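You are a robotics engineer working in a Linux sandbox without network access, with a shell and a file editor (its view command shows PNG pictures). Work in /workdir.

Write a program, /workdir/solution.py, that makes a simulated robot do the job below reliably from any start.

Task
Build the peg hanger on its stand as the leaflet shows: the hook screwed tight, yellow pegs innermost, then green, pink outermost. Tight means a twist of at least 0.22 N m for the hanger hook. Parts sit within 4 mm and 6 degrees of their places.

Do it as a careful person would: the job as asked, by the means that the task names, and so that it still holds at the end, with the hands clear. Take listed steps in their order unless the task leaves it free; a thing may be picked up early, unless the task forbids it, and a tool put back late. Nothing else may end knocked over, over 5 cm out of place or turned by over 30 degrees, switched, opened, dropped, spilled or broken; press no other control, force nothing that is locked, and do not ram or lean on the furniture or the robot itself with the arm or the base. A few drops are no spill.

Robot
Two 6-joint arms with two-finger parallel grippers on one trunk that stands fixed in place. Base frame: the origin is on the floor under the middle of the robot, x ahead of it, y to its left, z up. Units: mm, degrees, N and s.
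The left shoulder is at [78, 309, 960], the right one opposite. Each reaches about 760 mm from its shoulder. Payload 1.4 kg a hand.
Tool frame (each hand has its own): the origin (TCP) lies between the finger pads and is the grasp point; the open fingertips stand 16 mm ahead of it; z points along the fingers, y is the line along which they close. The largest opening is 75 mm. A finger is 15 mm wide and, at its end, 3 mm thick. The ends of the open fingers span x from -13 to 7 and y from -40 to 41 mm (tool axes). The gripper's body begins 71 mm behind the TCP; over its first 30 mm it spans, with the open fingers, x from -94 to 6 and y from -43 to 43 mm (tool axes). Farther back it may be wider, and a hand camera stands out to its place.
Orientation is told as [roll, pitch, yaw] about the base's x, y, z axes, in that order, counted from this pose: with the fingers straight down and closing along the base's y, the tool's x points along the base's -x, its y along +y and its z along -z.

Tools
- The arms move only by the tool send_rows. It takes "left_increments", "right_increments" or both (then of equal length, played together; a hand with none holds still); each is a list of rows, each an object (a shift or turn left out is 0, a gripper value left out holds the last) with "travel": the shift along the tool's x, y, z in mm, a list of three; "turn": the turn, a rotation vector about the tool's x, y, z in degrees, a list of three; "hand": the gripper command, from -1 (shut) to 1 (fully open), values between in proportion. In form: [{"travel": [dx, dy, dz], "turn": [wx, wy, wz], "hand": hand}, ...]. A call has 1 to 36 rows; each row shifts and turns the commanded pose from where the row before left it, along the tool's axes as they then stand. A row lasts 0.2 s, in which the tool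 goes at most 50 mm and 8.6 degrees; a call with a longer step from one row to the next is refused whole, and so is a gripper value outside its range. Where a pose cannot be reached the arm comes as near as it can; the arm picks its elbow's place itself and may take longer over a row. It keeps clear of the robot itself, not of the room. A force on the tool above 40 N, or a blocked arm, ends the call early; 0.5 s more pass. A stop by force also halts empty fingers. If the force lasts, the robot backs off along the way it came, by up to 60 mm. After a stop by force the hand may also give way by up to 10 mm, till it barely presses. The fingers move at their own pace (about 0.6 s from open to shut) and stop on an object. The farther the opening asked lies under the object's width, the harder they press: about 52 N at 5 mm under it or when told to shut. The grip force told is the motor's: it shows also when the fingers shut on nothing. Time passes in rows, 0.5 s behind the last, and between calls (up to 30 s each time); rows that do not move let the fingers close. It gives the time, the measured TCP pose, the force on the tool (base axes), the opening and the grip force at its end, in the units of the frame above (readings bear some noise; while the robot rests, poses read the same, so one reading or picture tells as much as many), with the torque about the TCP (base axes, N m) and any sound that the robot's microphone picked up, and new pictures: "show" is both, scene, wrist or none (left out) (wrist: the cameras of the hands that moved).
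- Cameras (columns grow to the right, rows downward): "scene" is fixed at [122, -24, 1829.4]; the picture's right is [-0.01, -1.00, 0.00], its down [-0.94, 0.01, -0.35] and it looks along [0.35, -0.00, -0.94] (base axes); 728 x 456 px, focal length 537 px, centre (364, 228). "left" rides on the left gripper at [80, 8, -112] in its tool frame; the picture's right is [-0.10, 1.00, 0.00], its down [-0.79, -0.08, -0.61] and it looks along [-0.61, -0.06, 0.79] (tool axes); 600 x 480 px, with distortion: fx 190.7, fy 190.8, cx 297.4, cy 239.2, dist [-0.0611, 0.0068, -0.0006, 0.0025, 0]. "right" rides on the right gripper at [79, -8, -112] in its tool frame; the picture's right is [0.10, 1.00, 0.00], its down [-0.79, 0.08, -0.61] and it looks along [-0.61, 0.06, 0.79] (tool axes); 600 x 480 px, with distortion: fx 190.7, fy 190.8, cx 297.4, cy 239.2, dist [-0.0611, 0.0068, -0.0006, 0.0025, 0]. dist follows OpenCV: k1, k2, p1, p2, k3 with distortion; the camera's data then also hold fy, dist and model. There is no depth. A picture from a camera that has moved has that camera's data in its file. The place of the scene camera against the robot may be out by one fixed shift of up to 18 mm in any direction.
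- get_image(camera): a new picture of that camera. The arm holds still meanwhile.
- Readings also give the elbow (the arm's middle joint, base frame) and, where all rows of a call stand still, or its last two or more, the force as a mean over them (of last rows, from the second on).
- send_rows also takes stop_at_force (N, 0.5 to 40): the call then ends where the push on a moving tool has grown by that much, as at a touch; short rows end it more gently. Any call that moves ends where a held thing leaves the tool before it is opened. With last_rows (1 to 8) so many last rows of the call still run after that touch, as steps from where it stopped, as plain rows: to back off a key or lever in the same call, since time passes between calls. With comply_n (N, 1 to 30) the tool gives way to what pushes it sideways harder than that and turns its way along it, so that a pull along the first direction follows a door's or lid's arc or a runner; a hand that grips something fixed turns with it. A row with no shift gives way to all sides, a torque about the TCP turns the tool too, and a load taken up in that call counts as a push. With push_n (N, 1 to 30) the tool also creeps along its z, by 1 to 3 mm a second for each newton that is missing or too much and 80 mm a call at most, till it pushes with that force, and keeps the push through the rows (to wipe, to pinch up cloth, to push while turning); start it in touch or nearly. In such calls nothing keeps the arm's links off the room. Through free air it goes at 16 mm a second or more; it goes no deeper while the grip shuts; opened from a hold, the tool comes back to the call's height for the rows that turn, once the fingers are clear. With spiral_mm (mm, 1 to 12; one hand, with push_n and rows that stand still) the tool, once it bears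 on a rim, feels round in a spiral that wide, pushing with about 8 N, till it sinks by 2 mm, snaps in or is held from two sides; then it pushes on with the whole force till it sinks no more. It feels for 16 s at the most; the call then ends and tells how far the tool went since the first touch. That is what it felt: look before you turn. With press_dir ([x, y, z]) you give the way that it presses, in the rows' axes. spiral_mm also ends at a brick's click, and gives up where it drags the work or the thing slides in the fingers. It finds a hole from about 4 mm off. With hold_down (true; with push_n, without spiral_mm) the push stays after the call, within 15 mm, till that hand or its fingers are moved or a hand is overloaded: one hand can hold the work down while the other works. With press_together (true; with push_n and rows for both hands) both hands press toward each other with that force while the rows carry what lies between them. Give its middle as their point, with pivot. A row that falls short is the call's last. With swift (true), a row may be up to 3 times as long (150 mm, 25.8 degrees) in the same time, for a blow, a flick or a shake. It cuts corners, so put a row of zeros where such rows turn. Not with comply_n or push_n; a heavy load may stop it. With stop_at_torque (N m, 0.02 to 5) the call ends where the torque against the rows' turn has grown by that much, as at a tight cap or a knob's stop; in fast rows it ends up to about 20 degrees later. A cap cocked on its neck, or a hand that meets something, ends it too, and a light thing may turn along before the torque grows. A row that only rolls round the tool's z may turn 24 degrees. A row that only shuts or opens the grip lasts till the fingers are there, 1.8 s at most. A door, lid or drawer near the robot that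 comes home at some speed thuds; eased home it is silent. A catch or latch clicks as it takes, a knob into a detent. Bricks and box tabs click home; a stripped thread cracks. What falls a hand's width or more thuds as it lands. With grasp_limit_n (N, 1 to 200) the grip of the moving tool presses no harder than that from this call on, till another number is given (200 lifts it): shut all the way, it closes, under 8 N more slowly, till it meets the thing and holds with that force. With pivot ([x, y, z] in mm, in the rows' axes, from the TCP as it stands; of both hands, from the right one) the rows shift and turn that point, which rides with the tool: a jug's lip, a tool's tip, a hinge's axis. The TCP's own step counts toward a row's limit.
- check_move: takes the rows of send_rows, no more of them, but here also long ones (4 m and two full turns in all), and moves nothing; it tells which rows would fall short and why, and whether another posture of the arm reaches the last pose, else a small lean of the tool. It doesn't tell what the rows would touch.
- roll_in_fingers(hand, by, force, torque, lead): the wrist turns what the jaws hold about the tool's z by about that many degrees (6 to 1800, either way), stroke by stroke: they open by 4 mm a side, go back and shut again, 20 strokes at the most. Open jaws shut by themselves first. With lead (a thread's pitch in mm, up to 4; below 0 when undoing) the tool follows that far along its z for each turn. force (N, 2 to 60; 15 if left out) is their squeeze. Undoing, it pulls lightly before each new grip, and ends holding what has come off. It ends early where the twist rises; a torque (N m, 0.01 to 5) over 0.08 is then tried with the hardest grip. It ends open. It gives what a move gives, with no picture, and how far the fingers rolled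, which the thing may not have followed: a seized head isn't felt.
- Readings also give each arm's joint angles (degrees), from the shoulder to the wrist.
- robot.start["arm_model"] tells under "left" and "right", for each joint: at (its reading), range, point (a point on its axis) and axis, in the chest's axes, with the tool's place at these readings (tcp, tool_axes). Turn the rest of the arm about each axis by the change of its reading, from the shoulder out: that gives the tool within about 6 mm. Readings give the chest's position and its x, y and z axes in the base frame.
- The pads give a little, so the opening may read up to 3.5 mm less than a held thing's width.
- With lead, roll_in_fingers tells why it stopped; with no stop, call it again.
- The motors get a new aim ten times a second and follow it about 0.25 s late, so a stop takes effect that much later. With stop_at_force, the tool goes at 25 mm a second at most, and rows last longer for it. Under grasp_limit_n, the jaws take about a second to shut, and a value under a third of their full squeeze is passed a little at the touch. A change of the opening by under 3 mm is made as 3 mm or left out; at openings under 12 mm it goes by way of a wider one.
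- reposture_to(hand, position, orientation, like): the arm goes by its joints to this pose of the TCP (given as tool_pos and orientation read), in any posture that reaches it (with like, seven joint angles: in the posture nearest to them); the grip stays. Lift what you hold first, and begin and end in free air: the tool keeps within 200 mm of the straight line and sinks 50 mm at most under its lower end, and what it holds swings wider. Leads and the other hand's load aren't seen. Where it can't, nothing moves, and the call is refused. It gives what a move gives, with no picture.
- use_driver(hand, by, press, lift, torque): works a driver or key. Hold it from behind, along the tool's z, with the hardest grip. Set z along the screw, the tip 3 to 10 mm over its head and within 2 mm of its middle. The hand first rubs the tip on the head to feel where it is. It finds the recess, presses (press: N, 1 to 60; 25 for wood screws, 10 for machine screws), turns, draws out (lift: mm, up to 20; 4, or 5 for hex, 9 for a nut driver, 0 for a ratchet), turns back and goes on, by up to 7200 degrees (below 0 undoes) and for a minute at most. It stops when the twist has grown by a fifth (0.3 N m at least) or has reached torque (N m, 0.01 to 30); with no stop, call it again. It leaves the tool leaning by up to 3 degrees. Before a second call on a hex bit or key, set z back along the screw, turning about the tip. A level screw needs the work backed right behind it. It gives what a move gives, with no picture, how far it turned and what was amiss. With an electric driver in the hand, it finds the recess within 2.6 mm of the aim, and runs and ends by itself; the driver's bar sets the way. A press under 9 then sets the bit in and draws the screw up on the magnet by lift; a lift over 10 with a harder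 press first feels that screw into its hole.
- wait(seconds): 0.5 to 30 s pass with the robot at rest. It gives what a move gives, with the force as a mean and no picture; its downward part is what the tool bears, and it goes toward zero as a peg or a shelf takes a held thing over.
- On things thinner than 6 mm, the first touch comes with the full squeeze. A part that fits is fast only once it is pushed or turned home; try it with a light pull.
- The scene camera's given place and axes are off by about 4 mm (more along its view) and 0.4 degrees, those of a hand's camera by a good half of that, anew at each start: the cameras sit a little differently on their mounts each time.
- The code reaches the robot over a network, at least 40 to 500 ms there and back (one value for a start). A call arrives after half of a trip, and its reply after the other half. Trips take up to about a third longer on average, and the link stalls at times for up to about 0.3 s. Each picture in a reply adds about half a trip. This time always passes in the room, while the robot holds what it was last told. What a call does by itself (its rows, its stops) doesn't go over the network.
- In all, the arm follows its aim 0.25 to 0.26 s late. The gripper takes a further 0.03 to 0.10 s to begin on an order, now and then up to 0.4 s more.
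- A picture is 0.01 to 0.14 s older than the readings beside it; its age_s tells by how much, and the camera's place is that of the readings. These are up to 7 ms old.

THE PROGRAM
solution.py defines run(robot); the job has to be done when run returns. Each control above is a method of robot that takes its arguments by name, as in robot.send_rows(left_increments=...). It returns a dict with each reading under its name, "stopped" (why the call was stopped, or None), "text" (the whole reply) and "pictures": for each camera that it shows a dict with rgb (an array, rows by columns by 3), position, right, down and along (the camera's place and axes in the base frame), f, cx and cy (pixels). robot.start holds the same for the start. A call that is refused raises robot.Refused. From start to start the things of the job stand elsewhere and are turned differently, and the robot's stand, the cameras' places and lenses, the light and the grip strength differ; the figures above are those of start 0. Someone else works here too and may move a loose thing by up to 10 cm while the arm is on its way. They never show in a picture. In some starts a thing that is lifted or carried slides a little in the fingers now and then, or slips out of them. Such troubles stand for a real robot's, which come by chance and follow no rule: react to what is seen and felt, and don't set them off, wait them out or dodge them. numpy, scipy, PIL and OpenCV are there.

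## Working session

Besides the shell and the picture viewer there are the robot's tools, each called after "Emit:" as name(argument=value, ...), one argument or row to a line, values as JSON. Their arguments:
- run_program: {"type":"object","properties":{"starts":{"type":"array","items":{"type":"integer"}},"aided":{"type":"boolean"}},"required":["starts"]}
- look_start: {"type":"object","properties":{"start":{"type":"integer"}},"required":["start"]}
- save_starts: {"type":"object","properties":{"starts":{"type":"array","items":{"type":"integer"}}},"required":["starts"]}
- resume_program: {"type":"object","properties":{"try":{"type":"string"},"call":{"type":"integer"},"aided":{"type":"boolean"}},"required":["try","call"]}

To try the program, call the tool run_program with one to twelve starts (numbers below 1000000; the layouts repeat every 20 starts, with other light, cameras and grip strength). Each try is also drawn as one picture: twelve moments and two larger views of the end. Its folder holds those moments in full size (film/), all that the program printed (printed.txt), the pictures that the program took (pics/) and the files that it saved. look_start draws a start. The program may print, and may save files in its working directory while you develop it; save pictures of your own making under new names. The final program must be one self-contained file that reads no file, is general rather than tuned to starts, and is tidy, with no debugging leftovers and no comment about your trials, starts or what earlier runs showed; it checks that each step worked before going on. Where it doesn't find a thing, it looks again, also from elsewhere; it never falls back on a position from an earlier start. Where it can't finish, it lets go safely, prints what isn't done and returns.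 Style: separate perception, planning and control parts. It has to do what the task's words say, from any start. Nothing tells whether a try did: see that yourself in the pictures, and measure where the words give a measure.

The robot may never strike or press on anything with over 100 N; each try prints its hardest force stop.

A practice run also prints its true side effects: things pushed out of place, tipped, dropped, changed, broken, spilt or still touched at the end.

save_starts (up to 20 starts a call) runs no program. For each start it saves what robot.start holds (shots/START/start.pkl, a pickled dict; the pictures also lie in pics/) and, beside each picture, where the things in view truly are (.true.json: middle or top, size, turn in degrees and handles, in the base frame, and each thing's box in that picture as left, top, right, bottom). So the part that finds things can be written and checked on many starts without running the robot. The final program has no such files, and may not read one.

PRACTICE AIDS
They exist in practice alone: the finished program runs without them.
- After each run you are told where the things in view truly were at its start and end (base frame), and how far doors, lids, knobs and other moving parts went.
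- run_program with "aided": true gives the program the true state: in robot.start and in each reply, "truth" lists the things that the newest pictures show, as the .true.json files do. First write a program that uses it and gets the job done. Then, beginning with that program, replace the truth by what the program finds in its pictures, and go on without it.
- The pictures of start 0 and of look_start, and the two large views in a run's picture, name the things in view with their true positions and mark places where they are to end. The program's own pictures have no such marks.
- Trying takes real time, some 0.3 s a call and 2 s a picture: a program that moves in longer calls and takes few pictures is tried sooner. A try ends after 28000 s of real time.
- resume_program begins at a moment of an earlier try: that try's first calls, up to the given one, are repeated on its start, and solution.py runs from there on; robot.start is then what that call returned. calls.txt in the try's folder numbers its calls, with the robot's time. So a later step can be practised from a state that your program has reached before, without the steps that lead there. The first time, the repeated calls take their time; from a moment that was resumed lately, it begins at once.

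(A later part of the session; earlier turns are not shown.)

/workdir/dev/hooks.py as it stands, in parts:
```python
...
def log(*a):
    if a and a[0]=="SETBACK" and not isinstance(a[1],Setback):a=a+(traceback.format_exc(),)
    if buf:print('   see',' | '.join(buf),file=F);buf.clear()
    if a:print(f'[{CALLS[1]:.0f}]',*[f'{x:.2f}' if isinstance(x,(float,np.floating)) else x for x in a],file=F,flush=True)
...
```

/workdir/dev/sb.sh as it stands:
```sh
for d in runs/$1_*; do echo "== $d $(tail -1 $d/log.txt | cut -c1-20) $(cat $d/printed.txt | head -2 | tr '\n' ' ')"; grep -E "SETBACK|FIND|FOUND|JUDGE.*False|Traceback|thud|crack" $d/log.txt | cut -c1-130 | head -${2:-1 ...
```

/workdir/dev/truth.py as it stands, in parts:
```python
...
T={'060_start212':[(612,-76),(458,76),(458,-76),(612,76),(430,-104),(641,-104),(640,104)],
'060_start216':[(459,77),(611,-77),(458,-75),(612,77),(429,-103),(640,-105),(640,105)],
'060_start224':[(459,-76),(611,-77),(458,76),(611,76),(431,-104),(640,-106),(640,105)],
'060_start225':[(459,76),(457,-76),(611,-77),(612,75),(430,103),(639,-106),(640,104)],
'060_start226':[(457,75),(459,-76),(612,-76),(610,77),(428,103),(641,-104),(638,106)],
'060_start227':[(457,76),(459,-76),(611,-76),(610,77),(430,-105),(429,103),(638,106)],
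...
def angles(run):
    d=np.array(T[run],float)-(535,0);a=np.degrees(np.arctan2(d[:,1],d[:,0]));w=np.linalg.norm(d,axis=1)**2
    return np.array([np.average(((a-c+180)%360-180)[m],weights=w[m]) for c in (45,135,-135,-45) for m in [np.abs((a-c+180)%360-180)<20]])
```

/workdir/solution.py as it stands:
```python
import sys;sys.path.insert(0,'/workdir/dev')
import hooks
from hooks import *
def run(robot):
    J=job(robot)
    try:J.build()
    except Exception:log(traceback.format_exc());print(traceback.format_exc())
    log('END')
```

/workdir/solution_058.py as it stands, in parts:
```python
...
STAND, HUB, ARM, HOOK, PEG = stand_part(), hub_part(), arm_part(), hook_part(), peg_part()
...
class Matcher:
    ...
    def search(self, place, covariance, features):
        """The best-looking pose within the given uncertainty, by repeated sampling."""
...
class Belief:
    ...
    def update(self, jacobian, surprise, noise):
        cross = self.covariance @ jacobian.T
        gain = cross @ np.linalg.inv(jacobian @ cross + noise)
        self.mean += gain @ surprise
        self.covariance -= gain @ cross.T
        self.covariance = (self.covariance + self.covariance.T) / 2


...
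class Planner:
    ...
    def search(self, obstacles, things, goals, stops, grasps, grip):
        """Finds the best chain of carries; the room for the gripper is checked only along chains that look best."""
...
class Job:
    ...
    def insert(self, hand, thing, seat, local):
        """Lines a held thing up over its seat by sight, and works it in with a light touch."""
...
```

Emit:
run_program(
  starts=[247,702354,48213,212,216,230,233,234,235,236,237,238],
)

```text
start 247: the program ran to its end; ended at 2777 s after 864 calls; force stops 0; side effects: none; picture: runs/063_start247/film.png
truly, at the start (base frame, mm): hanger hub middle [668.0, 192.0, 765.0], turned -52.0 degrees; hanger arm middle [408.0, 336.0, 761.0], turned -118.0 degrees; hanger arm middle [452.0, 312.0, 761.0], turned -118.0 degrees; hanger arm middle [496.0, 288.0, 761.0], turned -118.0 degrees; hanger arm middle [540.0, 265.0, 761.0], turned -118.0 degrees; hanging peg middle [510.0, -369.0, 797.0], turned -90.0 degrees; hanging peg middle [460.0, -231.0, 797.0], turned -90.0 degrees; hanging peg middle [460.0, -369.0, 797.0], turned -90.0 degrees; hanging peg middle [560.0, -369.0, 797.0], turned -90.0 degrees; hanging peg middle [460.0, -323.0, 797.0], turned -90.0 degrees; hanging peg middle [510.0, -277.0, 797.0], turned -90.0 degrees; hanging peg middle [560.0, -231.0, 797.0], turned -90.0 degrees; hanging peg middle [510.0, -231.0, 797.0], turned -90.0 degrees; hanging peg middle [560.0, -277.0, 797.0], turned -90.0 degrees; hanging peg middle [560.0, -323.0, 797.0], turned -90.0 degrees; hanging peg middle [460.0, -277.0, 797.0], turned -90.0 degrees
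truly, at the end (base frame, mm): hanger hub middle [535.0, 0.0, 850.0], turned -135.0 degrees; hanger arm middle [598.0, -62.0, 848.0], turned -45.0 degrees; hanger arm middle [473.0, -62.0, 848.0], turned -135.0 degrees; hanger arm middle [598.0, 62.0, 848.0], turned 45.0 degrees; hanger arm middle [473.0, 62.0, 848.0], turned 135.0 degrees; hanging peg middle [584.0, -48.0, 830.0], turned -62.0 degrees; hanging peg middle [583.0, 49.0, 830.0], turned -89.0 degrees; hanging peg middle [487.0, 47.0, 830.0], turned -76.0 degrees; hanging peg middle [487.0, -48.0, 830.0], turned -58.0 degrees; hanging peg middle [458.0, -76.0, 830.0], turned -120.0 degrees; hanging peg middle [612.0, -76.0, 830.0], turned -76.0 degrees; hanging peg middle [459.0, 76.0, 830.0], turned -89.0 degrees; hanging peg middle [611.0, 77.0, 830.0], turned -118.0 degrees; hanging peg middle [430.0, -105.0, 830.0], turned -104.0 degrees; hanging peg middle [430.0, 104.0, 830.0], turned -118.0 degrees; hanging peg middle [639.0, 105.0, 830.0], turned -92.0 degrees

start 702354: the program ran to its end; ended at 2087 s after 769 calls; force stops 0; side effects: none; picture: runs/063_start702354/film.png
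truly, at the start (base frame, mm): hanger hub middle [695.0, 260.0, 765.0], turned -82.0 degrees; hanger arm middle [384.0, 160.0, 761.0], turned -67.0 degrees; hanger arm middle [430.0, 180.0, 761.0], turned -67.0 degrees; hanger arm middle [477.0, 199.0, 761.0], turned -67.0 degrees; hanger arm middle [523.0, 218.0, 761.0], turned -67.0 degrees; hanging peg middle [510.0, -369.0, 797.0], turned -90.0 degrees; hanging peg middle [460.0, -231.0, 797.0], turned -90.0 degrees; hanging peg middle [460.0, -369.0, 797.0], turned -90.0 degrees; hanging peg middle [560.0, -369.0, 797.0], turned -90.0 degrees; hanging peg middle [460.0, -323.0, 797.0], turned -90.0 degrees; hanging peg middle [510.0, -277.0, 797.0], turned -90.0 degrees; hanging peg middle [560.0, -231.0, 797.0], turned -90.0 degrees; hanging peg middle [510.0, -231.0, 797.0], turned -90.0 degrees; hanging peg middle [560.0, -277.0, 797.0], turned -90.0 degrees; hanging peg middle [560.0, -323.0, 797.0], turned -90.0 degrees; hanging peg middle [460.0, -277.0, 797.0], turned -90.0 degrees
truly, at the end (base frame, mm): hanger hub middle [535.0, 0.0, 850.0], turned -134.0 degrees; hanger arm middle [597.0, 63.0, 848.0], turned 46.0 degrees; hanger arm middle [598.0, -62.0, 848.0], turned -45.0 degrees; hanger arm middle [474.0, -63.0, 848.0], turned -134.0 degrees; hanger arm middle [472.0, 61.0, 848.0], turned 136.0 degrees; hanging peg middle [584.0, -49.0, 830.0], turned -76.0 degrees; hanging peg middle [583.0, 48.0, 830.0], turned -89.0 degrees; hanging peg middle [486.0, 46.0, 830.0], turned -77.0 degrees; hanging peg middle [488.0, -48.0, 830.0], turned -123.0 degrees; hanging peg middle [457.0, 74.0, 830.0], turned -27.0 degrees; hanging peg middle [613.0, -76.0, 830.0], turned -122.0 degrees; hanging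 peg middle [460.0, -77.0, 830.0], turned -59.0 degrees; hanging peg middle [610.0, 77.0, 830.0], turned -103.0 degrees; hanging peg middle [432.0, -106.0, 830.0], turned -122.0 degrees; hanging peg middle [641.0, -104.0, 830.0], turned -62.0 degrees; hanging peg middle [639.0, 106.0, 830.0], turned -91.0 degrees

start 48213: the program ran to its end; ended at 2687 s after 872 calls; force stops 0; side effects: none; picture: runs/063_start48213/film.png
truly, at the start (base frame, mm): hanger hub middle [691.0, 239.0, 765.0], turned -93.0 degrees; hanger arm middle [400.0, 203.0, 761.0], turned -74.0 degrees; hanger arm middle [448.0, 217.0, 761.0], turned -74.0 degrees; hanger arm middle [496.0, 231.0, 761.0], turned -74.0 degrees; hanger arm middle [544.0, 245.0, 761.0], turned -74.0 degrees; hanging peg middle [510.0, -369.0, 797.0], turned -90.0 degrees; hanging peg middle [460.0, -231.0, 797.0], turned -90.0 degrees; hanging peg middle [460.0, -369.0, 797.0], turned -90.0 degrees; hanging peg middle [560.0, -369.0, 797.0], turned -90.0 degrees; hanging peg middle [460.0, -323.0, 797.0], turned -90.0 degrees; hanging peg middle [510.0, -277.0, 797.0], turned -90.0 degrees; hanging peg middle [560.0, -231.0, 797.0], turned -90.0 degrees; hanging peg middle [510.0, -231.0, 797.0], turned -90.0 degrees; hanging peg middle [560.0, -277.0, 797.0], turned -90.0 degrees; hanging peg middle [560.0, -323.0, 797.0], turned -90.0 degrees; hanging peg middle [460.0, -277.0, 797.0], turned -90.0 degrees
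truly, at the end (base frame, mm): hanger hub middle [535.0, 0.0, 850.0], turned -135.0 degrees; hanger arm middle [473.0, -62.0, 848.0], turned -135.0 degrees; hanger arm middle [598.0, 62.0, 848.0], turned 45.0 degrees; hanger arm middle [597.0, -62.0, 848.0], turned -45.0 degrees; hanger arm middle [473.0, 62.0, 848.0], turned 135.0 degrees; hanging peg middle [584.0, -49.0, 830.0], turned -107.0 degrees; hanging peg middle [584.0, 47.0, 830.0], turned -107.0 degrees; hanging peg middle [487.0, -47.0, 830.0], turned -72.0 degrees; hanging peg middle [488.0, 48.0, 830.0], turned -55.0 degrees; hanging peg middle [458.0, -75.0, 830.0], turned -47.0 degrees; hanging peg middle [611.0, -77.0, 830.0], turned -15.0 degrees; hanging peg middle [459.0, 75.0, 830.0], turned -91.0 degrees; hanging peg middle [612.0, 76.0, 830.0], turned -117.0 degrees; hanging peg middle [639.0, -105.0, 830.0], turned -89.0 degrees; hanging peg middle [430.0, 103.0, 830.0], turned -108.0 degrees; hanging peg middle [640.0, 105.0, 830.0], turned -89.0 degrees

start 212: the program ran to its end; ended at 2245 s after 815 calls; force stops 0; side effects: none; picture: runs/063_start212/film.png
truly, at the start (base frame, mm): hanger hub middle [653.0, 266.0, 765.0], turned -107.0 degrees; hanger arm middle [397.0, 194.0, 761.0], turned -88.0 degrees; hanger arm middle [447.0, 196.0, 761.0], turned -88.0 degrees; hanger arm middle [497.0, 198.0, 761.0], turned -88.0 degrees; hanger arm middle [547.0, 200.0, 761.0], turned -88.0 degrees; hanging peg middle [510.0, -369.0, 797.0], turned -90.0 degrees; hanging peg middle [460.0, -231.0, 797.0], turned -90.0 degrees; hanging peg middle [460.0, -369.0, 797.0], turned -90.0 degrees; hanging peg middle [560.0, -369.0, 797.0], turned -90.0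 degrees; hanging peg middle [460.0, -323.0, 797.0], turned -90.0 degrees; hanging peg middle [510.0, -277.0, 797.0], turned -90.0 degrees; hanging peg middle [560.0, -231.0, 797.0], turned -90.0 degrees; hanging peg middle [510.0, -231.0, 797.0], turned -90.0 degrees; hanging peg middle [560.0, -277.0, 797.0], turned -90.0 degrees; hanging peg middle [560.0, -323.0, 797.0], turned -90.0 degrees; hanging peg middle [460.0, -277.0, 797.0], turned -90.0 degrees
truly, at the end (base frame, mm): hanger hub middle [535.0, 0.0, 850.0], turned -134.0 degrees; hanger arm middle [597.0, 63.0, 848.0], turned 46.0 degrees; hanger arm middle [598.0, -61.0, 848.0], turned -44.0 degrees; hanger arm middle [472.0, 61.0, 848.0], turned 136.0 degrees; hanger arm middle [473.0, -62.0, 848.0], turned -135.0 degrees; hanging peg middle [584.0, -48.0, 830.0], turned -62.0 degrees; hanging peg middle [583.0, 49.0, 830.0], turned -94.0 degrees; hanging peg middle [486.0, 48.0, 830.0], turned -76.0 degrees; hanging peg middle [487.0, -48.0, 830.0], turned -109.0 degrees; hanging peg middle [612.0, -75.0, 830.0], turned -13.0 degrees; hanging peg middle [458.0, 75.0, 830.0], turned -136.0 degrees; hanging peg middle [458.0, -76.0, 830.0], turned -61.0 degrees; hanging peg middle [611.0, 77.0, 830.0], turned -105.0 degrees; hanging peg middle [642.0, -103.0, 830.0], turned -136.0 degrees; hanging peg middle [429.0, 103.0, 830.0], turned -115.0 degrees; hanging peg middle [639.0, 105.0, 830.0], turned -104.0 degrees

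start 216: the program ran to its end; ended at 2583 s after 874 calls; force stops 0; side effects: none; picture: runs/063_start216/film.png
truly, at the start (base frame, mm): hanger hub middle [549.0, 135.0, 765.0], turned -90.0 degrees; hanger arm middle [404.0, 348.0, 761.0], turned -110.0 degrees; hanger arm middle [451.0, 331.0, 761.0], turned -110.0 degrees; hanger arm middle [499.0, 315.0, 761.0], turned -110.0 degrees; hanger arm middle [546.0, 298.0, 761.0], turned -110.0 degrees; hanging peg middle [510.0, -369.0, 797.0], turned -90.0 degrees; hanging peg middle [460.0, -231.0, 797.0], turned -90.0 degrees; hanging peg middle [460.0, -369.0, 797.0], turned -90.0 degrees; hanging peg middle [560.0, -369.0, 797.0], turned -90.0 degrees; hanging peg middle [460.0, -323.0, 797.0], turned -90.0 degrees; hanging peg middle [510.0, -277.0, 797.0], turned -90.0 degrees; hanging peg middle [560.0, -231.0, 797.0], turned -90.0 degrees; hanging peg middle [510.0, -231.0, 797.0], turned -90.0 degrees; hanging peg middle [560.0, -277.0, 797.0], turned -90.0 degrees; hanging peg middle [560.0, -323.0, 797.0], turned -90.0 degrees; hanging peg middle [460.0, -277.0, 797.0], turned -90.0 degrees
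truly, at the end (base frame, mm): hanger hub middle [535.0, 0.0, 850.0], turned -135.0 degrees; hanger arm middle [597.0, -62.0, 848.0], turned -45.0 degrees; hanger arm middle [472.0, 62.0, 848.0], turned 135.0 degrees; hanger arm middle [598.0, 62.0, 848.0], turned 44.0 degrees; hanger arm middle [473.0, -62.0, 848.0], turned -135.0 degrees; hanging peg middle [584.0, -48.0, 830.0], turned -112.0 degrees; hanging peg middle [583.0, 48.0, 830.0], turned -89.0 degrees; hanging peg middle [486.0, 48.0, 830.0], turned -80.0 degrees; hanging peg middle [487.0, -48.0, 830.0], turned -93.0 degrees; hanging peg middle [458.0, 76.0, 830.0], turned -62.0 degrees; hanging peg middle [459.0, -76.0, 830.0], turned -30.0 degrees; hanging peg middle [611.0, -76.0, 830.0], turned -90.0 degrees; hanging peg middle [612.0, 75.0, 830.0], turned -121.0 degrees; hanging peg middle [640.0, -105.0, 830.0], turned -154.0 degrees; hanging peg middle [430.0, 104.0, 830.0], turned -118.0 degrees; hanging peg middle [641.0, 103.0, 830.0], turned -90.0 degrees

start 230: the program ran to its end; ended at 2153 s after 736 calls; force stops 0; side effects: none; picture: runs/063_start230/film.png
truly, at the start (base frame, mm): hanger hub middle [536.0, 104.0, 765.0], turned -84.0 degrees; hanger arm middle [394.0, 306.0, 761.0], turned -85.0 degrees; hanger arm middle [444.0, 310.0, 761.0], turned -85.0 degrees; hanger arm middle [493.0, 314.0, 761.0], turned -85.0 degrees; hanger arm middle [543.0, 318.0, 761.0], turned -85.0 degrees; hanging peg middle [510.0, -369.0, 797.0], turned -90.0 degrees; hanging peg middle [460.0, -231.0, 797.0], turned -90.0 degrees; hanging peg middle [460.0, -369.0, 797.0], turned -90.0 degrees; hanging peg middle [560.0, -369.0, 797.0], turned -90.0 degrees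; hanging peg middle [460.0, -323.0, 797.0], turned -90.0 degrees; hanging peg middle [510.0, -277.0, 797.0], turned -90.0 degrees; hanging peg middle [560.0, -231.0, 797.0], turned -90.0 degrees; hanging peg middle [510.0, -231.0, 797.0], turned -90.0 degrees; hanging peg middle [560.0, -277.0, 797.0], turned -90.0 degrees; hanging peg middle [560.0, -323.0, 797.0], turned -90.0 degrees; hanging peg middle [460.0, -277.0, 797.0], turned -90.0 degrees
truly, at the end (base frame, mm): hanger hub middle [535.0, 0.0, 850.0], turned -135.0 degrees; hanger arm middle [472.0, -62.0, 848.0], turned -135.0 degrees; hanger arm middle [597.0, 62.0, 848.0], turned 45.0 degrees; hanger arm middle [472.0, 62.0, 848.0], turned 135.0 degrees; hanger arm middle [597.0, -62.0, 848.0], turned -45.0 degrees; hanging peg middle [583.0, -48.0, 830.0], turned -90.0 degrees; hanging peg middle [583.0, 49.0, 830.0], turned -85.0 degrees; hanging peg middle [486.0, -48.0, 830.0], turned -68.0 degrees; hanging peg middle [486.0, 48.0, 830.0], turned -78.0 degrees; hanging peg middle [458.0, -76.0, 830.0], turned -96.0 degrees; hanging peg middle [458.0, 77.0, 830.0], turned -39.0 degrees; hanging peg middle [610.0, -76.0, 830.0], turned -104.0 degrees; hanging peg middle [612.0, 77.0, 830.0], turned -104.0 degrees; hanging peg middle [429.0, 105.0, 830.0], turned -74.0 degrees; hanging peg middle [640.0, -105.0, 830.0], turned -61.0 degrees; hanging peg middle [640.0, 105.0, 830.0], turned -85.0 degrees

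start 233: the program ran to its end; ended at 2199 s after 838 calls; force stops 0; side effects: none; picture: runs/063_start233/film.png
truly, at the start (base frame, mm): hanger hub middle [691.0, 239.0, 765.0], turned -93.0 degrees; hanger arm middle [400.0, 203.0, 761.0], turned -74.0 degrees; hanger arm middle [448.0, 217.0, 761.0], turned -74.0 degrees; hanger arm middle [496.0, 231.0, 761.0], turned -74.0 degrees; hanger arm middle [544.0, 245.0, 761.0], turned -74.0 degrees; hanging peg middle [510.0, -369.0, 797.0], turned -90.0 degrees; hanging peg middle [460.0, -231.0, 797.0], turned -90.0 degrees; hanging peg middle [460.0, -369.0, 797.0], turned -90.0 degrees; hanging peg middle [560.0, -369.0, 797.0], turned -90.0 degrees; hanging peg middle [460.0, -323.0, 797.0], turned -90.0 degrees; hanging peg middle [510.0, -277.0, 797.0], turned -90.0 degrees; hanging peg middle [560.0, -231.0, 797.0], turned -90.0 degrees; hanging peg middle [510.0, -231.0, 797.0], turned -90.0 degrees; hanging peg middle [560.0, -277.0, 797.0], turned -90.0 degrees; hanging peg middle [560.0, -323.0, 797.0], turned -90.0 degrees; hanging peg middle [460.0, -277.0, 797.0], turned -90.0 degrees
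truly, at the end (base frame, mm): hanger hub middle [535.0, 0.0, 850.0], turned -134.0 degrees; hanger arm middle [474.0, -63.0, 848.0], turned -134.0 degrees; hanger arm middle [597.0, -63.0, 848.0], turned -45.0 degrees; hanger arm middle [597.0, 62.0, 848.0], turned 45.0 degrees; hanger arm middle [472.0, 61.0, 848.0], turned 136.0 degrees; hanging peg middle [583.0, -48.0, 830.0], turned -94.0 degrees; hanging peg middle [584.0, 48.0, 830.0], turned -100.0 degrees; hanging peg middle [488.0, -48.0, 830.0], turned -30.0 degrees; hanging peg middle [487.0, 47.0, 830.0], turned -134.0 degrees; hanging peg middle [459.0, -77.0, 830.0], turned -133.0 degrees; hanging peg middle [458.0, 75.0, 830.0], turned -13.0 degrees; hanging peg middle [612.0, -77.0, 830.0], turned -104.0 degrees; hanging peg middle [611.0, 77.0, 830.0], turned -104.0 degrees; hanging peg middle [640.0, -105.0, 830.0], turned -135.0 degrees; hanging peg middle [429.0, 103.0, 830.0], turned -106.0 degrees; hanging peg middle [640.0, 105.0, 830.0], turned -90.0 degrees

start 234: the program ran to its end; ended at 2346 s after 779 calls; force stops 0; side effects: none; picture: runs/063_start234/film.png
truly, at the start (base frame, mm): hanger hub middle [695.0, 260.0, 765.0], turned -82.0 degrees; hanger arm middle [384.0, 160.0, 761.0], turned -67.0 degrees; hanger arm middle [430.0, 180.0, 761.0], turned -67.0 degrees; hanger arm middle [477.0, 199.0, 761.0], turned -67.0 degrees; hanger arm middle [523.0, 218.0, 761.0], turned -67.0 degrees; hanging peg middle [510.0, -369.0, 797.0], turned -90.0 degrees; hanging peg middle [460.0, -231.0, 797.0], turned -90.0 degrees; hanging peg middle [460.0, -369.0, 797.0], turned -90.0 degrees; hanging peg middle [560.0, -369.0, 797.0], turned -90.0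 degrees; hanging peg middle [460.0, -323.0, 797.0], turned -90.0 degrees; hanging peg middle [510.0, -277.0, 797.0], turned -90.0 degrees; hanging peg middle [560.0, -231.0, 797.0], turned -90.0 degrees; hanging peg middle [510.0, -231.0, 797.0], turned -90.0 degrees; hanging peg middle [560.0, -277.0, 797.0], turned -90.0 degrees; hanging peg middle [560.0, -323.0, 797.0], turned -90.0 degrees; hanging peg middle [460.0, -277.0, 797.0], turned -90.0 degrees
truly, at the end (base frame, mm): hanger hub middle [535.0, 0.0, 850.0], turned -135.0 degrees; hanger arm middle [597.0, 62.0, 848.0], turned 45.0 degrees; hanger arm middle [597.0, -62.0, 848.0], turned -45.0 degrees; hanger arm middle [472.0, -61.0, 848.0], turned -136.0 degrees; hanger arm middle [472.0, 62.0, 848.0], turned 135.0 degrees; hanging peg middle [584.0, -48.0, 830.0], turned -104.0 degrees; hanging peg middle [583.0, 48.0, 830.0], turned -85.0 degrees; hanging peg middle [486.0, -48.0, 830.0], turned -77.0 degrees; hanging peg middle [487.0, 48.0, 830.0], turned -105.0 degrees; hanging peg middle [457.0, -75.0, 830.0], turned -63.0 degrees; hanging peg middle [611.0, -77.0, 830.0], turned -15.0 degrees; hanging peg middle [459.0, 76.0, 830.0], turned -58.0 degrees; hanging peg middle [611.0, 76.0, 830.0], turned -133.0 degrees; hanging peg middle [430.0, 105.0, 830.0], turned -107.0 degrees; hanging peg middle [640.0, -105.0, 830.0], turned -107.0 degrees; hanging peg middle [641.0, 104.0, 830.0], turned -91.0 degrees

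start 235: the program ran to its end; ended at 2411 s after 867 calls; force stops 0; side effects: none; picture: runs/063_start235/film.png
truly, at the start (base frame, mm): hanger hub middle [660.0, 101.0, 765.0], turned -94.0 degrees; hanger arm middle [416.0, 307.0, 761.0], turned -103.0 degrees; hanger arm middle [465.0, 295.0, 761.0], turned -103.0 degrees; hanger arm middle [514.0, 284.0, 761.0], turned -103.0 degrees; hanger arm middle [562.0, 273.0, 761.0], turned -103.0 degrees; hanging peg middle [510.0, -369.0, 797.0], turned -90.0 degrees; hanging peg middle [460.0, -231.0, 797.0], turned -90.0 degrees; hanging peg middle [460.0, -369.0, 797.0], turned -90.0 degrees; hanging peg middle [560.0, -369.0, 797.0], turned -90.0 degrees; hanging peg middle [460.0, -323.0, 797.0], turned -90.0 degrees; hanging peg middle [510.0, -277.0, 797.0], turned -90.0 degrees; hanging peg middle [560.0, -231.0, 797.0], turned -90.0 degrees; hanging peg middle [510.0, -231.0, 797.0], turned -90.0 degrees; hanging peg middle [560.0, -277.0, 797.0], turned -90.0 degrees; hanging peg middle [560.0, -323.0, 797.0], turned -90.0 degrees; hanging peg middle [460.0, -277.0, 797.0], turned -90.0 degrees
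truly, at the end (base frame, mm): hanger hub middle [535.0, 0.0, 850.0], turned -135.0 degrees; hanger arm middle [472.0, -61.0, 848.0], turned -136.0 degrees; hanger arm middle [598.0, 62.0, 848.0], turned 45.0 degrees; hanger arm middle [596.0, -62.0, 848.0], turned -46.0 degrees; hanger arm middle [473.0, 62.0, 848.0], turned 135.0 degrees; hanging peg middle [583.0, -48.0, 830.0], turned -76.0 degrees; hanging peg middle [583.0, 48.0, 830.0], turned -91.0 degrees; hanging peg middle [486.0, -47.0, 830.0], turned -140.0 degrees; hanging peg middle [487.0, 49.0, 830.0], turned -62.0 degrees; hanging peg middle [458.0, -74.0, 830.0], turned -95.0 degrees; hanging peg middle [459.0, 77.0, 830.0], turned -16.0 degrees; hanging peg middle [611.0, -76.0, 830.0], turned -118.0 degrees; hanging peg middle [613.0, 76.0, 830.0], turned -119.0 degrees; hanging peg middle [430.0, 105.0, 830.0], turned -60.0 degrees; hanging peg middle [639.0, -105.0, 830.0], turned -120.0 degrees; hanging peg middle [641.0, 105.0, 830.0], turned -91.0 degrees

start 236: the program ran to its end; ended at 2647 s after 931 calls; force stops 0; side effects: none; picture: runs/063_start236/film.png
truly, at the start (base frame, mm): hanger hub middle [549.0, 135.0, 765.0], turned -90.0 degrees; hanger arm middle [404.0, 348.0, 761.0], turned -110.0 degrees; hanger arm middle [451.0, 331.0, 761.0], turned -110.0 degrees; hanger arm middle [499.0, 315.0, 761.0], turned -110.0 degrees; hanger arm middle [546.0, 298.0, 761.0], turned -110.0 degrees; hanging peg middle [510.0, -369.0, 797.0], turned -90.0 degrees; hanging peg middle [460.0, -231.0, 797.0], turned -90.0 degrees; hanging peg middle [460.0, -369.0, 797.0], turned -90.0 degrees; hanging peg middle [560.0, -369.0, 797.0], turned -90.0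 degrees; hanging peg middle [460.0, -323.0, 797.0], turned -90.0 degrees; hanging peg middle [510.0, -277.0, 797.0], turned -90.0 degrees; hanging peg middle [560.0, -231.0, 797.0], turned -90.0 degrees; hanging peg middle [510.0, -231.0, 797.0], turned -90.0 degrees; hanging peg middle [560.0, -277.0, 797.0], turned -90.0 degrees; hanging peg middle [560.0, -323.0, 797.0], turned -90.0 degrees; hanging peg middle [460.0, -277.0, 797.0], turned -90.0 degrees
truly, at the end (base frame, mm): hanger hub middle [535.0, 0.0, 850.0], turned -135.0 degrees; hanger arm middle [597.0, -62.0, 848.0], turned -45.0 degrees; hanger arm middle [473.0, 62.0, 848.0], turned 135.0 degrees; hanger arm middle [598.0, 63.0, 848.0], turned 45.0 degrees; hanger arm middle [473.0, -62.0, 848.0], turned -135.0 degrees; hanging peg middle [584.0, -48.0, 830.0], turned -108.0 degrees; hanging peg middle [583.0, 49.0, 830.0], turned -83.0 degrees; hanging peg middle [487.0, 48.0, 830.0], turned -121.0 degrees; hanging peg middle [487.0, -48.0, 830.0], turned -95.0 degrees; hanging peg middle [458.0, 77.0, 830.0], turned -74.0 degrees; hanging peg middle [459.0, -76.0, 830.0], turned -122.0 degrees; hanging peg middle [612.0, -76.0, 830.0], turned -90.0 degrees; hanging peg middle [611.0, 77.0, 830.0], turned -136.0 degrees; hanging peg middle [429.0, 105.0, 830.0], turned -72.0 degrees; hanging peg middle [431.0, -104.0, 830.0], turned -77.0 degrees; hanging peg middle [639.0, 105.0, 830.0], turned -92.0 degrees

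start 237: the program ran to its end; ended at 2043 s after 729 calls; force stops 0; side effects: none; picture: runs/063_start237/film.png
truly, at the start (base frame, mm): hanger hub middle [782.0, 181.0, 765.0], turned -89.0 degrees; hanger arm middle [372.0, 231.0, 761.0], turned -111.0 degrees; hanger arm middle [418.0, 213.0, 761.0], turned -111.0 degrees; hanger arm middle [465.0, 195.0, 761.0], turned -111.0 degrees; hanger arm middle [512.0, 177.0, 761.0], turned -111.0 degrees; hanging peg middle [510.0, -369.0, 797.0], turned -90.0 degrees; hanging peg middle [460.0, -231.0, 797.0], turned -90.0 degrees; hanging peg middle [460.0, -369.0, 797.0], turned -90.0 degrees; hanging peg middle [560.0, -369.0, 797.0], turned -90.0 degrees; hanging peg middle [460.0, -323.0, 797.0], turned -90.0 degrees; hanging peg middle [510.0, -277.0, 797.0], turned -90.0 degrees; hanging peg middle [560.0, -231.0, 797.0], turned -90.0 degrees; hanging peg middle [510.0, -231.0, 797.0], turned -90.0 degrees; hanging peg middle [560.0, -277.0, 797.0], turned -90.0 degrees; hanging peg middle [560.0, -323.0, 797.0], turned -90.0 degrees; hanging peg middle [460.0, -277.0, 797.0], turned -90.0 degrees
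truly, at the end (base frame, mm): hanger hub middle [535.0, 0.0, 850.0], turned -135.0 degrees; hanger arm middle [472.0, 62.0, 848.0], turned 136.0 degrees; hanger arm middle [597.0, 63.0, 848.0], turned 45.0 degrees; hanger arm middle [473.0, -62.0, 848.0], turned -135.0 degrees; hanger arm middle [598.0, -61.0, 848.0], turned -44.0 degrees; hanging peg middle [584.0, -47.0, 830.0], turned -88.0 degrees; hanging peg middle [583.0, 48.0, 830.0], turned -88.0 degrees; hanging peg middle [486.0, 48.0, 830.0], turned -119.0 degrees; hanging peg middle [487.0, -48.0, 830.0], turned -119.0 degrees; hanging peg middle [458.0, 75.0, 830.0], turned -80.0 degrees; hanging peg middle [612.0, -76.0, 830.0], turned -95.0 degrees; hanging peg middle [460.0, -77.0, 830.0], turned -30.0 degrees; hanging peg middle [612.0, 77.0, 830.0], turned -105.0 degrees; hanging peg middle [431.0, -105.0, 830.0], turned -59.0 degrees; hanging peg middle [642.0, -103.0, 830.0], turned -88.0 degrees; hanging peg middle [640.0, 106.0, 830.0], turned -89.0 degrees

start 238: the program ran to its end; ended at 2500 s after 902 calls; force stops 0; side effects: none; picture: runs/063_start238/film.png
truly, at the start (base frame, mm): hanger hub middle [626.0, 252.0, 765.0], turned -76.0 degrees; hanger arm middle [393.0, 287.0, 761.0], turned -108.0 degrees; hanger arm middle [440.0, 271.0, 761.0], turned -108.0 degrees; hanger arm middle [488.0, 255.0, 761.0], turned -108.0 degrees; hanger arm middle [535.0, 240.0, 761.0], turned -108.0 degrees; hanging peg middle [510.0, -369.0, 797.0], turned -90.0 degrees; hanging peg middle [460.0, -231.0, 797.0], turned -90.0 degrees; hanging peg middle [460.0, -369.0, 797.0], turned -90.0 degrees; hanging peg middle [560.0, -369.0, 797.0], turned -90.0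 degrees; hanging peg middle [460.0, -323.0, 797.0], turned -90.0 degrees; hanging peg middle [510.0, -277.0, 797.0], turned -90.0 degrees; hanging peg middle [560.0, -231.0, 797.0], turned -90.0 degrees; hanging peg middle [510.0, -231.0, 797.0], turned -90.0 degrees; hanging peg middle [560.0, -277.0, 797.0], turned -90.0 degrees; hanging peg middle [560.0, -323.0, 797.0], turned -90.0 degrees; hanging peg middle [460.0, -277.0, 797.0], turned -90.0 degrees
truly, at the end (base frame, mm): hanger hub middle [535.0, 0.0, 850.0], turned -134.0 degrees; hanger arm middle [597.0, -62.0, 848.0], turned -45.0 degrees; hanger arm middle [596.0, 63.0, 848.0], turned 46.0 degrees; hanger arm middle [471.0, 61.0, 848.0], turned 136.0 degrees; hanger arm middle [473.0, -63.0, 848.0], turned -134.0 degrees; hanging peg middle [486.0, -48.0, 830.0], turned -75.0 degrees; hanging peg middle [582.0, 48.0, 830.0], turned -93.0 degrees; hanging peg middle [486.0, 48.0, 830.0], turned -80.0 degrees; hanging peg middle [583.0, -48.0, 830.0], turned -108.0 degrees; hanging peg middle [456.0, 75.0, 830.0], turned -105.0 degrees; hanging peg middle [459.0, -77.0, 830.0], turned -45.0 degrees; hanging peg middle [611.0, -76.0, 830.0], turned -150.0 degrees; hanging peg middle [610.0, 78.0, 830.0], turned -105.0 degrees; hanging peg middle [427.0, 103.0, 830.0], turned -120.0 degrees; hanging peg middle [638.0, -105.0, 830.0], turned -152.0 degrees; hanging peg middle [638.0, 107.0, 830.0], turned -88.0 degrees
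```

```bash
cd /workdir && cp solution_058.py solution.py; bash dev/sb.sh 063 8; cat >> dev/truth.py <<'EOF'
T.update({'063_start247':[(458,-76),(612,-76),(459,76),(611,77),(430,-105),(430,104),(639,105)],
'063_start702354':[(457,74),(613,-76),(460,-77),(610,77),(432,-106),(641,-104),(639,106)],
'063_start48213':[(458,-75),(611,-77),(459,75),(612,76),(639,-105),(430,103),(640,105)],
'063_start212':[(612,-75),(458,75),(458,-76),(611,77),(642,-103),(429,103),(639,105)],
'063_start216':[(458,76),(459,-76),(611,-76),(612,75),(640,-105),(430,104),(641,103)],
'063_start230':[(458,-76),(458,77),(610,-76),(612,77),(429,105),(640,-105),(640,105)],
'063_start233':[(459,-77),(458,75),(612,-77),(611,77),(640,-105),(429,103),(640,105)],
'063_start234':[(457,-75),(611,-77),(459,76),(611,76),(430,105),(640,-105),(641,104)],
'063_start235':[(458,-74),(459,77),(611,-76),(613,76),(430,105),(639,-105),(641,105)],
'063_start236':[(458,77),(459,-76),(612,-76),(611,77),(429,105),(431,-104),(639,105)],
'063_start237':[(458,75),(612,-76),(460,-77),(612,77),(431,-105),(642,-103),(640,106)],
'063_start238':[(456,75),(459,-77),(611,-76),(610,78),(427,103),(638,-105),(638,107)]})
EOF
python3 - <<'EOF'
import sys,re;sys.path.insert(0,'dev')
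from truth import *
for r in T:
    if r.startswith('063'):
        print('==',r,'truth(45,135,-135,-45)',angles(r).round(1))
        for l in open(f'runs/{r}/log.txt'):
            if re.search('ABOVE|TRUE UP|askew|STAND',l):print('  ',l.rstrip()[:150])
EOF
```

```text
== runs/063_start212 [2244] END 
== runs/063_start216 [2582] END 
[589] SETBACK the white hook has moved
== runs/063_start230 [2152] END 
== runs/063_start233 [2198] END 
== runs/063_start234 [2346] END 
[552] FOUND white hook [524.31 428.14 740.14] [-0. -0.  1.] -100.80 
[552] SETBACK the white hook is not where it was
== runs/063_start235 [2411] END 
== runs/063_start236 [2647] END 
== runs/063_start237 [2042] END 
== runs/063_start238 [2499] END 
[409] SETBACK stopped in row 33 (left hand): the held thing left the tool; the commanded pose is now the measured one
[409] FIND ['blue arm']
[419] FOUND blue arm [359.99  75.94 760.83] [-0.14  0.03  0.99] 85.22 
[674] SETBACK the white hook has moved
== runs/063_start247 [2776] END 
== runs/063_start48213 [2686] END 
== runs/063_start702354 [2087] END 
== 063_start247 truth(45,135,-135,-45) [ 0.3  0.2 -0.1  0.4]
   [84] STAND [532.54  -1.12 739.98] 41.70
   [89] STAND [532.91  -1.31 739.96] 42.47
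   [2651] ABOVE [ 0.62 -1.21  0.11 -0.22] [ 135.  -46.   45. -135.]
   [2651] TRUE UP [ 0.62 -1.21  0.11 -0.22] 1
   [2685] askew 1 [ 0.44 -0.92  0.1  -0.24] 2.80 [-0.85 -0.25  0.06]
   [2691] askew 1 [2.58 1.71 2.31 1.93] 0.61 [-1.17  0.46  0.22]
   [2696] askew 1 [2.7  2.22 2.4  2.  ] 0 [-0.54  0.28 -0.21]
   [2696] askew 1 [2.65 2.2  2.34 2.03] -2.34 [-0.5   0.2  -0.43]
   [2705] askew 1 [0.89 0.32 0.58 0.26] -0.57 [-1.32 -0.33  0.45]
   [2710] askew 1 [ 0.14 -0.39 -0.19 -0.3 ] 0.13 [-0.89  0.13  0.83]
   [2776] ABOVE [ 0.03 -0.53 -0.22 -0.48] [ 135.  -45.   45. -135.]
== 063_start702354 truth(45,135,-135,-45) [0.6 1.5 0.8 0.6]
   [69] STAND [534.93   0.11 739.65] 44.37
   [73] STAND [535.03   0.06 739.64] 43.10
   [2087] ABOVE [ 0.48 -0.02 -0.25  0.69] [  45. -135.  -45.  136.]
== 063_start48213 truth(45,135,-135,-45) [-0.1  0.5 -0.8 -0.3]
   [77] STAND [533.4   -0.14 740.  ] -44.00
   [82] STAND [533.35  -0.09 740.  ] -46.03
   [2374] ABOVE [ 0.18 -0.86 -0.92  0.76] [  45.  -46. -136.  136.]
   [2374] TRUE UP [ 0.18 -0.86 -0.92  0.76] 3
   [2397] askew 3 [ 0.08 -0.86 -0.98  0.66] -2.04 [ 0.09 -0.18 -0.27]
   [2403] askew 3 [-1.83 -2.54 -2.79 -1.3 ] -1.00 [ 0.86 -0.71  0.32]
   [2408] askew 3 [-2.27 -2.84 -3.13 -1.74] -1.00 [1.14 0.62 0.37]
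   [2413] askew 3 [-2.72 -3.41 -3.8  -2.41] -1.00 [1.67 0.86 0.75]
   [2418] askew 3 [-2.77 -3.45 -3.85 -2.43] -1.00 [3.42 2.17 0.75]
   [2423] askew 3 [-2.89 -3.62 -4.06 -2.61] -1.00 [4.82 3.16 0.94]
   [2429] askew 3 [-2.89 -3.68 -4.06 -2.68] 3.37 [6.32 4.38 0.83]
   [2435] askew 3 [-2.73 -3.48 -3.84 -2.34] 3.09 [ 0.8  -0.17  0.67]
   [2441] askew 3 [-0.37 -0.99 -1.34  0.22] 0.56 [ 0.08 -0.87  0.39]
   [2446] askew 3 [ 0.71 -0.11 -0.54  1.09] -0.27 [ 0.58 -0.37  0.72]
   [2451] askew 3 [ 0.3  -0.25 -0.59  1.01] -0.21 [ 0.85 -0.06  1.01]
   [2527] ABOVE [ 0.37 -0.29 -0.59  0.95] [  45.  -46. -136.  136.]
   [2527] TRUE UP [ 0.37 -0.29 -0.59  0.95] 3
   [2550] askew 3 [ 0.38 -0.31 -0.6   0.95] -2.59 [ 0.32 -0.32 -0.31]
   [2556] askew 3 [-1.59 -2.45 -2.77 -1.22] -1.00 [ 0.93  0.15 -0.52]
   [2561] askew 3 [-2.31 -3.14 -3.62 -2.03] -1.00 [1.58 0.24 0.21]
   [2567] askew 3 [-2.58 -3.5  -4.01 -2.43] -1.00 [2.73 0.93 0.63]
   [2572] askew 3 [-2.73 -3.54 -4.09 -2.56] -0.98 [3.98 2.39 0.54]
   [2578] askew 3 [-2.75 -3.56 -4.11 -2.68] -0.88 [5.83 3.24 0.77]
   [2583] askew 3 [-2.78 -3.54 -4.22 -2.79] 3.50 [6.77 4.49 0.73]
   [2589] askew 3 [-2.64 -3.42 -3.91 -2.42] 3.17 [ 1.   -0.25  0.24]
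   [2595] askew 3 [ 0.18 -0.7  -1.34  0.19] 0.57 [ 0.58 -1.47  0.97]
   [2601] askew 3 [ 0.05 -0.76 -1.25  0.3 ] 0.47 [-0.49 -1.85  0.46]
   [2606] askew 3 [ 0.12 -0.53 -1.03  0.46] 0.29 [-1.1  -2.34  0.77]
   [2611] askew 3 [ 0.51 -0.2  -0.76  0.91] -0.08 [-0.75 -1.96  0.75]
   [2686] ABOVE [ 0.46 -0.26 -0.69  0.77] [  45.  -45. -136.  136.]
== 063_start212 truth(45,135,-135,-45) [ 0.3  0.8 -0.4  1. ]
   [69] STAND [530.08  -0.19 739.95] -43.96
   [73] STAND [530.11  -0.24 739.96] -44.78
   [2130] ABOVE [ 0.16  0.52 -1.45 -0.89] [  45.  135.  -46. -136.]
   [2130] TRUE UP [ 0.16  0.52 -1.45 -0.89] 2
   [2160] askew 2 [-0.02  0.59 -1.37 -0.7 ] 2.92 [-0.82 -0.2  -0.74]
   [2164] askew 2 [2.26 3.08 1.58 1.77] 0.68 [-1.26 -0.44  0.24]
   [2168] askew 2 [2.65 3.34 2.05 2.01] 0.60 [-0.91 -0.23 -0.79]
   [2171] askew 2 [2.53 3.17 2.39 1.93] 0 [-0.39  0.14 -0.21]
   [2171] askew 2 [2.52 3.12 2.4  1.91] -2.52 [-0.39  0.15 -0.38]
   [2177] askew 2 [0.87 1.35 0.64 0.12] -0.74 [-1.36 -1.52 -0.07]
   [2181] askew 2 [ 0.03  0.37 -0.32 -0.88] 0.26 [-0.77 -1.14 -0.23]
   [2184] askew 2 [-0.36  0.09 -0.61 -1.15] 0.53 [ 0.04 -0.2  -0.88]
   [2188] askew 2 [ 0.03  0.46  0.01 -0.77] 0.15 [-0.42 -0.1  -0.83]
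   [2244] ABOVE [ 0.43  0.83  0.44 -0.37] [  45.  135.  -44. -136.]
== 063_start216 truth(45,135,-135,-45) [-0.8  0.3  0.   0. ]
   [78] STAND [531.61   0.73 739.86] 43.59
   [82] STAND [531.66   0.69 739.86] 44.35
   [2317] ABOVE [ 0.92 -1.35 -0.76 -0.11] [ 136.  -46.   44. -135.]
   [2317] TRUE UP [ 0.92 -1.35 -0.76 -0.11] 0
   [2338] askew 0 [ 1.11 -1.34 -0.54 -0.12] -2.36 [ 0.25 -0.58  1.01]
   [2344] askew 0 [-0.88 -3.42 -2.63 -1.98] -1.00 [ 0.89 -0.04  1.14]
   [2348] askew 0 [-1.57 -4.04 -3.31 -2.66] -1.00 [1.26 0.47 0.91]
   [2353] askew 0 [-2.37 -4.56 -4.   -3.16] -1.00 [1.02 1.08 0.84]
   [2358] askew 0 [-2.38 -4.63 -3.96 -3.28] -1.00 [2.45 2.73 0.93]
   [2363] askew 0 [-2.42 -4.7  -4.03 -3.41] -1.00 [4.18 3.85 1.11]
   [2368] askew 0 [-2.51 -4.82 -4.08 -3.43] 3.67 [5.58 5.3  1.23]
   [2373] askew 0 [-2.18 -4.45 -3.78 -3.03] 3.32 [-0.53 -0.42  0.52]
   [2379] askew 0 [ 0.19 -2.51 -1.64 -1.21] 1.16 [-2.21 -1.85  0.37]
   [2383] askew 0 [ 1.   -1.67 -0.87 -0.22] 0.33 [-2.83 -2.24  0.67]
   [2388] askew 0 [ 1.94 -1.01 -0.23  0.55] -0.47 [-1.5  -1.29  0.79]
   [2392] askew 0 [ 2.11 -0.68  0.09  0.92] -0.72 [-0.57 -0.    0.57]
   [2468] ABOVE [ 1.2  -0.89 -0.09  0.43] [ 136.  -45.   45. -134.]
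   [2468] TRUE UP [ 1.2  -0.89 -0.09  0.43] 1
   [2498] askew 1 [ 0.93 -0.96 -0.41  0.29] 2.61 [-0.38  0.57  0.96]
   [2503] askew 1 [2.9  1.5  1.79 2.22] 0.72 [0.16 0.85 0.76]
   [2508] askew 1 [3.3  2.74 2.19 2.51] 0 [-0.62 -0.08  0.52]
   [2508] askew 1 [3.19 2.69 2.16 2.5 ] -2.68 [-0.4  -0.07  0.24]
   [2515] askew 1 [1.08 0.35 0.13 0.45] -0.60 [-0.35 -0.9   0.36]
   [2520] askew 1 [ 0.57 -0.31 -0.67 -0.08] 0.05 [-0.73 -0.49  1.59]
   [2582] ABOVE [ 0.57 -0.28 -0.61 -0.2 ] [ 135.  -44.   44. -135.]
== 063_start230 truth(45,135,-135,-45) [ 0.   0.2 -0.4 -0.1]
   [75] STAND [531.34  -1.15 739.83] 43.70
   [79] STAND [531.35  -1.19 739.83] 44.00
   [2152] ABOVE [ 0.42 -0.04 -0.69 -0.06] [ 135.   44.  -46. -135.]
== 063_start233 truth(45,135,-135,-45) [0.1 0.8 0.4 0. ]
   [71] STAND [528.33  -0.48 740.18] 45.53
   [75] STAND [528.47  -0.58 740.16] 44.65
   [2079] ABOVE [ 0.4  -0.6  -0.09  0.98] [  45.  -46. -135.  136.]
   [2079] TRUE UP [ 0.4  -0.6  -0.09  0.98] 3
   [2100] askew 3 [ 0.69 -0.25  0.19  1.02] -2.92 [ 0.07  0.37 -0.69]
   [2104] askew 3 [-2.08 -3.12 -2.69 -1.72] -0.97 [ 0.27  0.47 -0.86]
   [2107] askew 3 [-2.83 -3.64 -3.24 -2.49] -0.75 [ 0.7   0.72 -0.53]
   [2110] askew 3 [-3.19 -3.99 -3.71 -3.04] -0.68 [ 0.98  1.   -0.42]
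   [2114] askew 3 [-3.37 -4.21 -3.94 -3.25] -0.69 [2.08 1.09 0.39]
   [2117] askew 3 [-3.44 -4.3  -3.93 -3.24] -0.69 [ 2.89  2.43 -0.11]
   [2120] askew 3 [-3.54 -4.33 -4.07 -3.37] 3.85 [ 4.04  2.94 -0.19]
   [2124] askew 3 [-2.89 -3.76 -3.39 -2.44] 3.10 [-0.7  -1.69 -0.09]
   [2128] askew 3 [ 0.6  -0.15  0.02  1.08] -0.46 [-0.61 -0.48 -0.  ]
   [2132] askew 3 [ 0.47 -0.21  0.06  0.95] -0.37 [ 0.08  0.12 -0.79]
   [2135] askew 3 [ 0.19 -0.68 -0.2   0.44] 0.12 [-0.48 -0.05 -0.79]
   [2198] ABOVE [ 0.15 -0.72 -0.27  0.43] [  45.  -46. -135.  135.]
== 063_start234 truth(45,135,-135,-45) [-0.4  0.  -1.1 -0.1]
   [74] STAND [532.42  -1.48 739.8 ] 45.48
   [78] STAND [532.5   -1.47 739.8 ] 42.54
   [2257] ABOVE [-0.16 -0.36 -1.4  -0.06] [  44.  -46. -136.  135.]
   [2257] TRUE UP [-0.16 -0.36 -1.4  -0.06] None
   [2278] askew 2 [-0.17 -0.3  -1.44  0.06] 0.69 [-0.23 -0.36 -0.77]
   [2282] askew 2 [-0.    0.03 -0.98 -0.02] 0.47 [ 0.32 -0.64 -0.02]
   [2286] askew 2 [ 0.24  0.21 -0.68  0.25] 0.21 [ 0.94 -0.54  0.22]
   [2346] ABOVE [ 0.16  0.13 -0.72  0.13] [  45.  -45. -136.  135.]
== 063_start235 truth(45,135,-135,-45) [-0.4 -0.1 -1.1 -0.2]
   [73] STAND [533.97  -1.07 740.09] -44.18
   [77] STAND [533.94  -1.05 740.1 ] -46.32
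   [2282] ABOVE [-0.09 -0.92 -1.68 -1.44] [ 134.   44.  -47. -137.]
   [2282] TRUE UP [-0.09 -0.92 -1.68 -1.44] 0
   [2302] askew 0 [-0.1  -0.89 -1.58 -1.44] -1.46 [ 0.22 -0.43  0.05]
   [2307] askew 0 [-1.31 -1.92 -2.73 -2.55] -1.00 [ 0.4  -0.23  0.05]
   [2311] askew 0 [-2.01 -2.55 -3.16 -3.29] -1.00 [ 0.92 -0.01  1.65]
   [2315] askew 0 [-2.35 -2.95 -3.61 -3.65] -1.00 [1.62 1.09 1.24]
   [2319] askew 0 [-2.37 -3.14 -3.69 -3.57] -1.00 [3.63 2.41 0.2 ]
   [2324] askew 0 [-2.54 -3.21 -3.75 -3.68] -1.00 [4.7  3.95 0.19]
   [2328] askew 0 [-2.63 -3.24 -3.8  -3.8 ] 3.22 [5.99 5.15 0.16]
   [2333] askew 0 [-2.28 -2.93 -3.51 -3.56] 2.92 [0.91 0.29 0.28]
   [2338] askew 0 [-0.25 -1.22 -1.77 -1.74] 1.01 [-0.25 -0.95 -0.57]
   [2342] askew 0 [ 0.76 -0.07 -0.82 -0.78] 0.03 [ 0.36 -1.38  0.61]
   [2411] ABOVE [ 0.75  0.04 -0.66 -0.6 ] [ 135.   45.  -46. -136.]
== 063_start236 truth(45,135,-135,-45) [0.3 0.2 0.  0.4]
   [86] STAND [531.57   1.17 739.74] -43.25
   [90] STAND [531.7    1.08 739.74] -46.50
   [2194] ABOVE [-1.81  1.62  1.16  0.21] [ -47.  136.   46. -135.]
   [2194] TRUE UP [-1.81  1.62  1.16  0.21] 0
   [2218] askew 0 [-1.41  1.39  1.1   0.35] 1.80 [0.2  1.22 0.24]
   [2223] askew 0 [1.2  3.08 3.   2.31] 1.00 [-0.8   0.09  0.14]
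   [2227] askew 0 [2.11 2.86 2.75 2.28] 0.64 [-0.23  0.3   1.67]
   [2231] askew 0 [2.71 3.04 2.94 2.33] 0 [-0.66  0.48 -0.6 ]
   [2231] askew 0 [2.64 3.04 2.88 2.25] -2.64 [-0.66  0.56 -0.62]
   [2237] askew 0 [-0.18  0.28  0.08 -0.92] 0.32 [0.52 0.68 0.49]
   [2241] askew 0 [-0.    0.91 -0.11 -0.63] -0.14 [ 0.46  1.27 -0.13]
   [2300] ABOVE [-0.43  0.23 -0.29 -1.13] [ -45.  135.   44. -137.]
   [2300] TRUE UP [-0.43  0.23 -0.29 -1.13] None
   [2320] askew 1 [-0.66 -0.44 -0.26 -1.37] 0.82 [-0.08 -0.23 -0.23]
   [2324] askew 1 [-0.01  0.18  0.34 -0.89] 0.27 [-0.15 -0.34  0.25]
   [2328] askew 1 [-0.06  0.2   0.4  -0.91] 0.25 [-0.65 -0.45  0.12]
   [2332] askew 1 [ 0.29  0.43  0.71 -1.37] 0.33 [-1.11 -0.02  0.63]
   [2336] askew 1 [ 0.49  0.81  1.19 -0.81] -0.19 [-0.73 -0.05  0.19]
   [2407] ABOVE [0.51 1.7  0.92 0.23] [ -44.  136.   46. -135.]
   [2407] TRUE UP [0.51 1.7  0.92 0.23] 1
   [2427] askew 1 [0.59 1.08 1.34 1.86] 0 [-0.47 -0.58  0.11]
   [2427] askew 1 [0.53 0.98 1.28 2.07] -1.30 [-0.43 -0.6   0.01]
   [2433] askew 1 [0.1  0.27 0.83 2.66] -1.38 [-0.3   0.92  0.05]
   [2438] askew 1 [-1.68 -1.01 -0.73  0.6 ] 0.54 [0.37 0.77 0.3 ]
   [2441] askew 1 [-1.43 -1.   -0.59  1.08] 0.17 [-0.33 -0.42  0.24]
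   [2512] ABOVE [-1.46 -0.49 -1.05 -2.1 ] [ -46.  134.   44. -137.]
   [2512] TRUE UP [-1.46 -0.49 -1.05 -2.1 ] 3
   [2536] askew 3 [-1.52 -0.39 -0.94 -1.54] 3.44 [-0.75  0.19 -0.6 ]
   [2541] askew 3 [1.59 2.97 2.42 1.68] 0.74 [-0.45 -0.09  0.12]
   [2545] askew 3 [2.06 3.54 2.94 2.27] 0.67 [-0.4  -0.35 -0.19]
   [2550] askew 3 [1.92 3.62 2.92 2.31] 0.61 [ 0.74 -1.34  0.32]
   [2554] askew 3 [2.16 3.74 3.01 2.62] 0 [ 1.02 -1.65  0.51]
   [2554] askew 3 [2.15 3.69 2.96 2.61] -2.92 [ 1.02 -1.64  0.45]
   [2561] askew 3 [0.15 1.52 0.71 0.42] -0.84 [-0.43 -0.82  0.05]
   [2565] askew 3 [-0.1   1.45  0.57  0.31] -0.67 [-1.74  0.5   0.92]
   [2570] askew 3 [-1.22  0.63 -0.48 -0.75] 0.30 [-1.05 -0.25  0.93]
   [2574] askew 3 [-0.8   0.79  0.2  -0.58] 0.01 [-0.85 -0.44  0.49]
   [2647] ABOVE [-0.64  0.75 -0.21 -0.72] [ -46.  135.   44. -136.]
== 063_start237 truth(45,135,-135,-45) [0.2 0.8 0.4 0.8]
   [69] STAND [530.04   2.1  739.53] -44.61
   [73] STAND [530.1    2.05 739.52] -45.78
   [2042] ABOVE [ 0.33  0.   -0.51  0.21] [ 135.   45. -135.  -45.]
== 063_start238 truth(45,135,-135,-45) [ 1.1  1.4  0.4 -0.4]
   [76] STAND [530.45  -0.57 739.88] -45.95
   [81] STAND [530.08  -0.47 739.87] -46.29
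   [2499] ABOVE [-0.69  0.83  0.51  0.36] [ -46.  136. -134.   46.]
```

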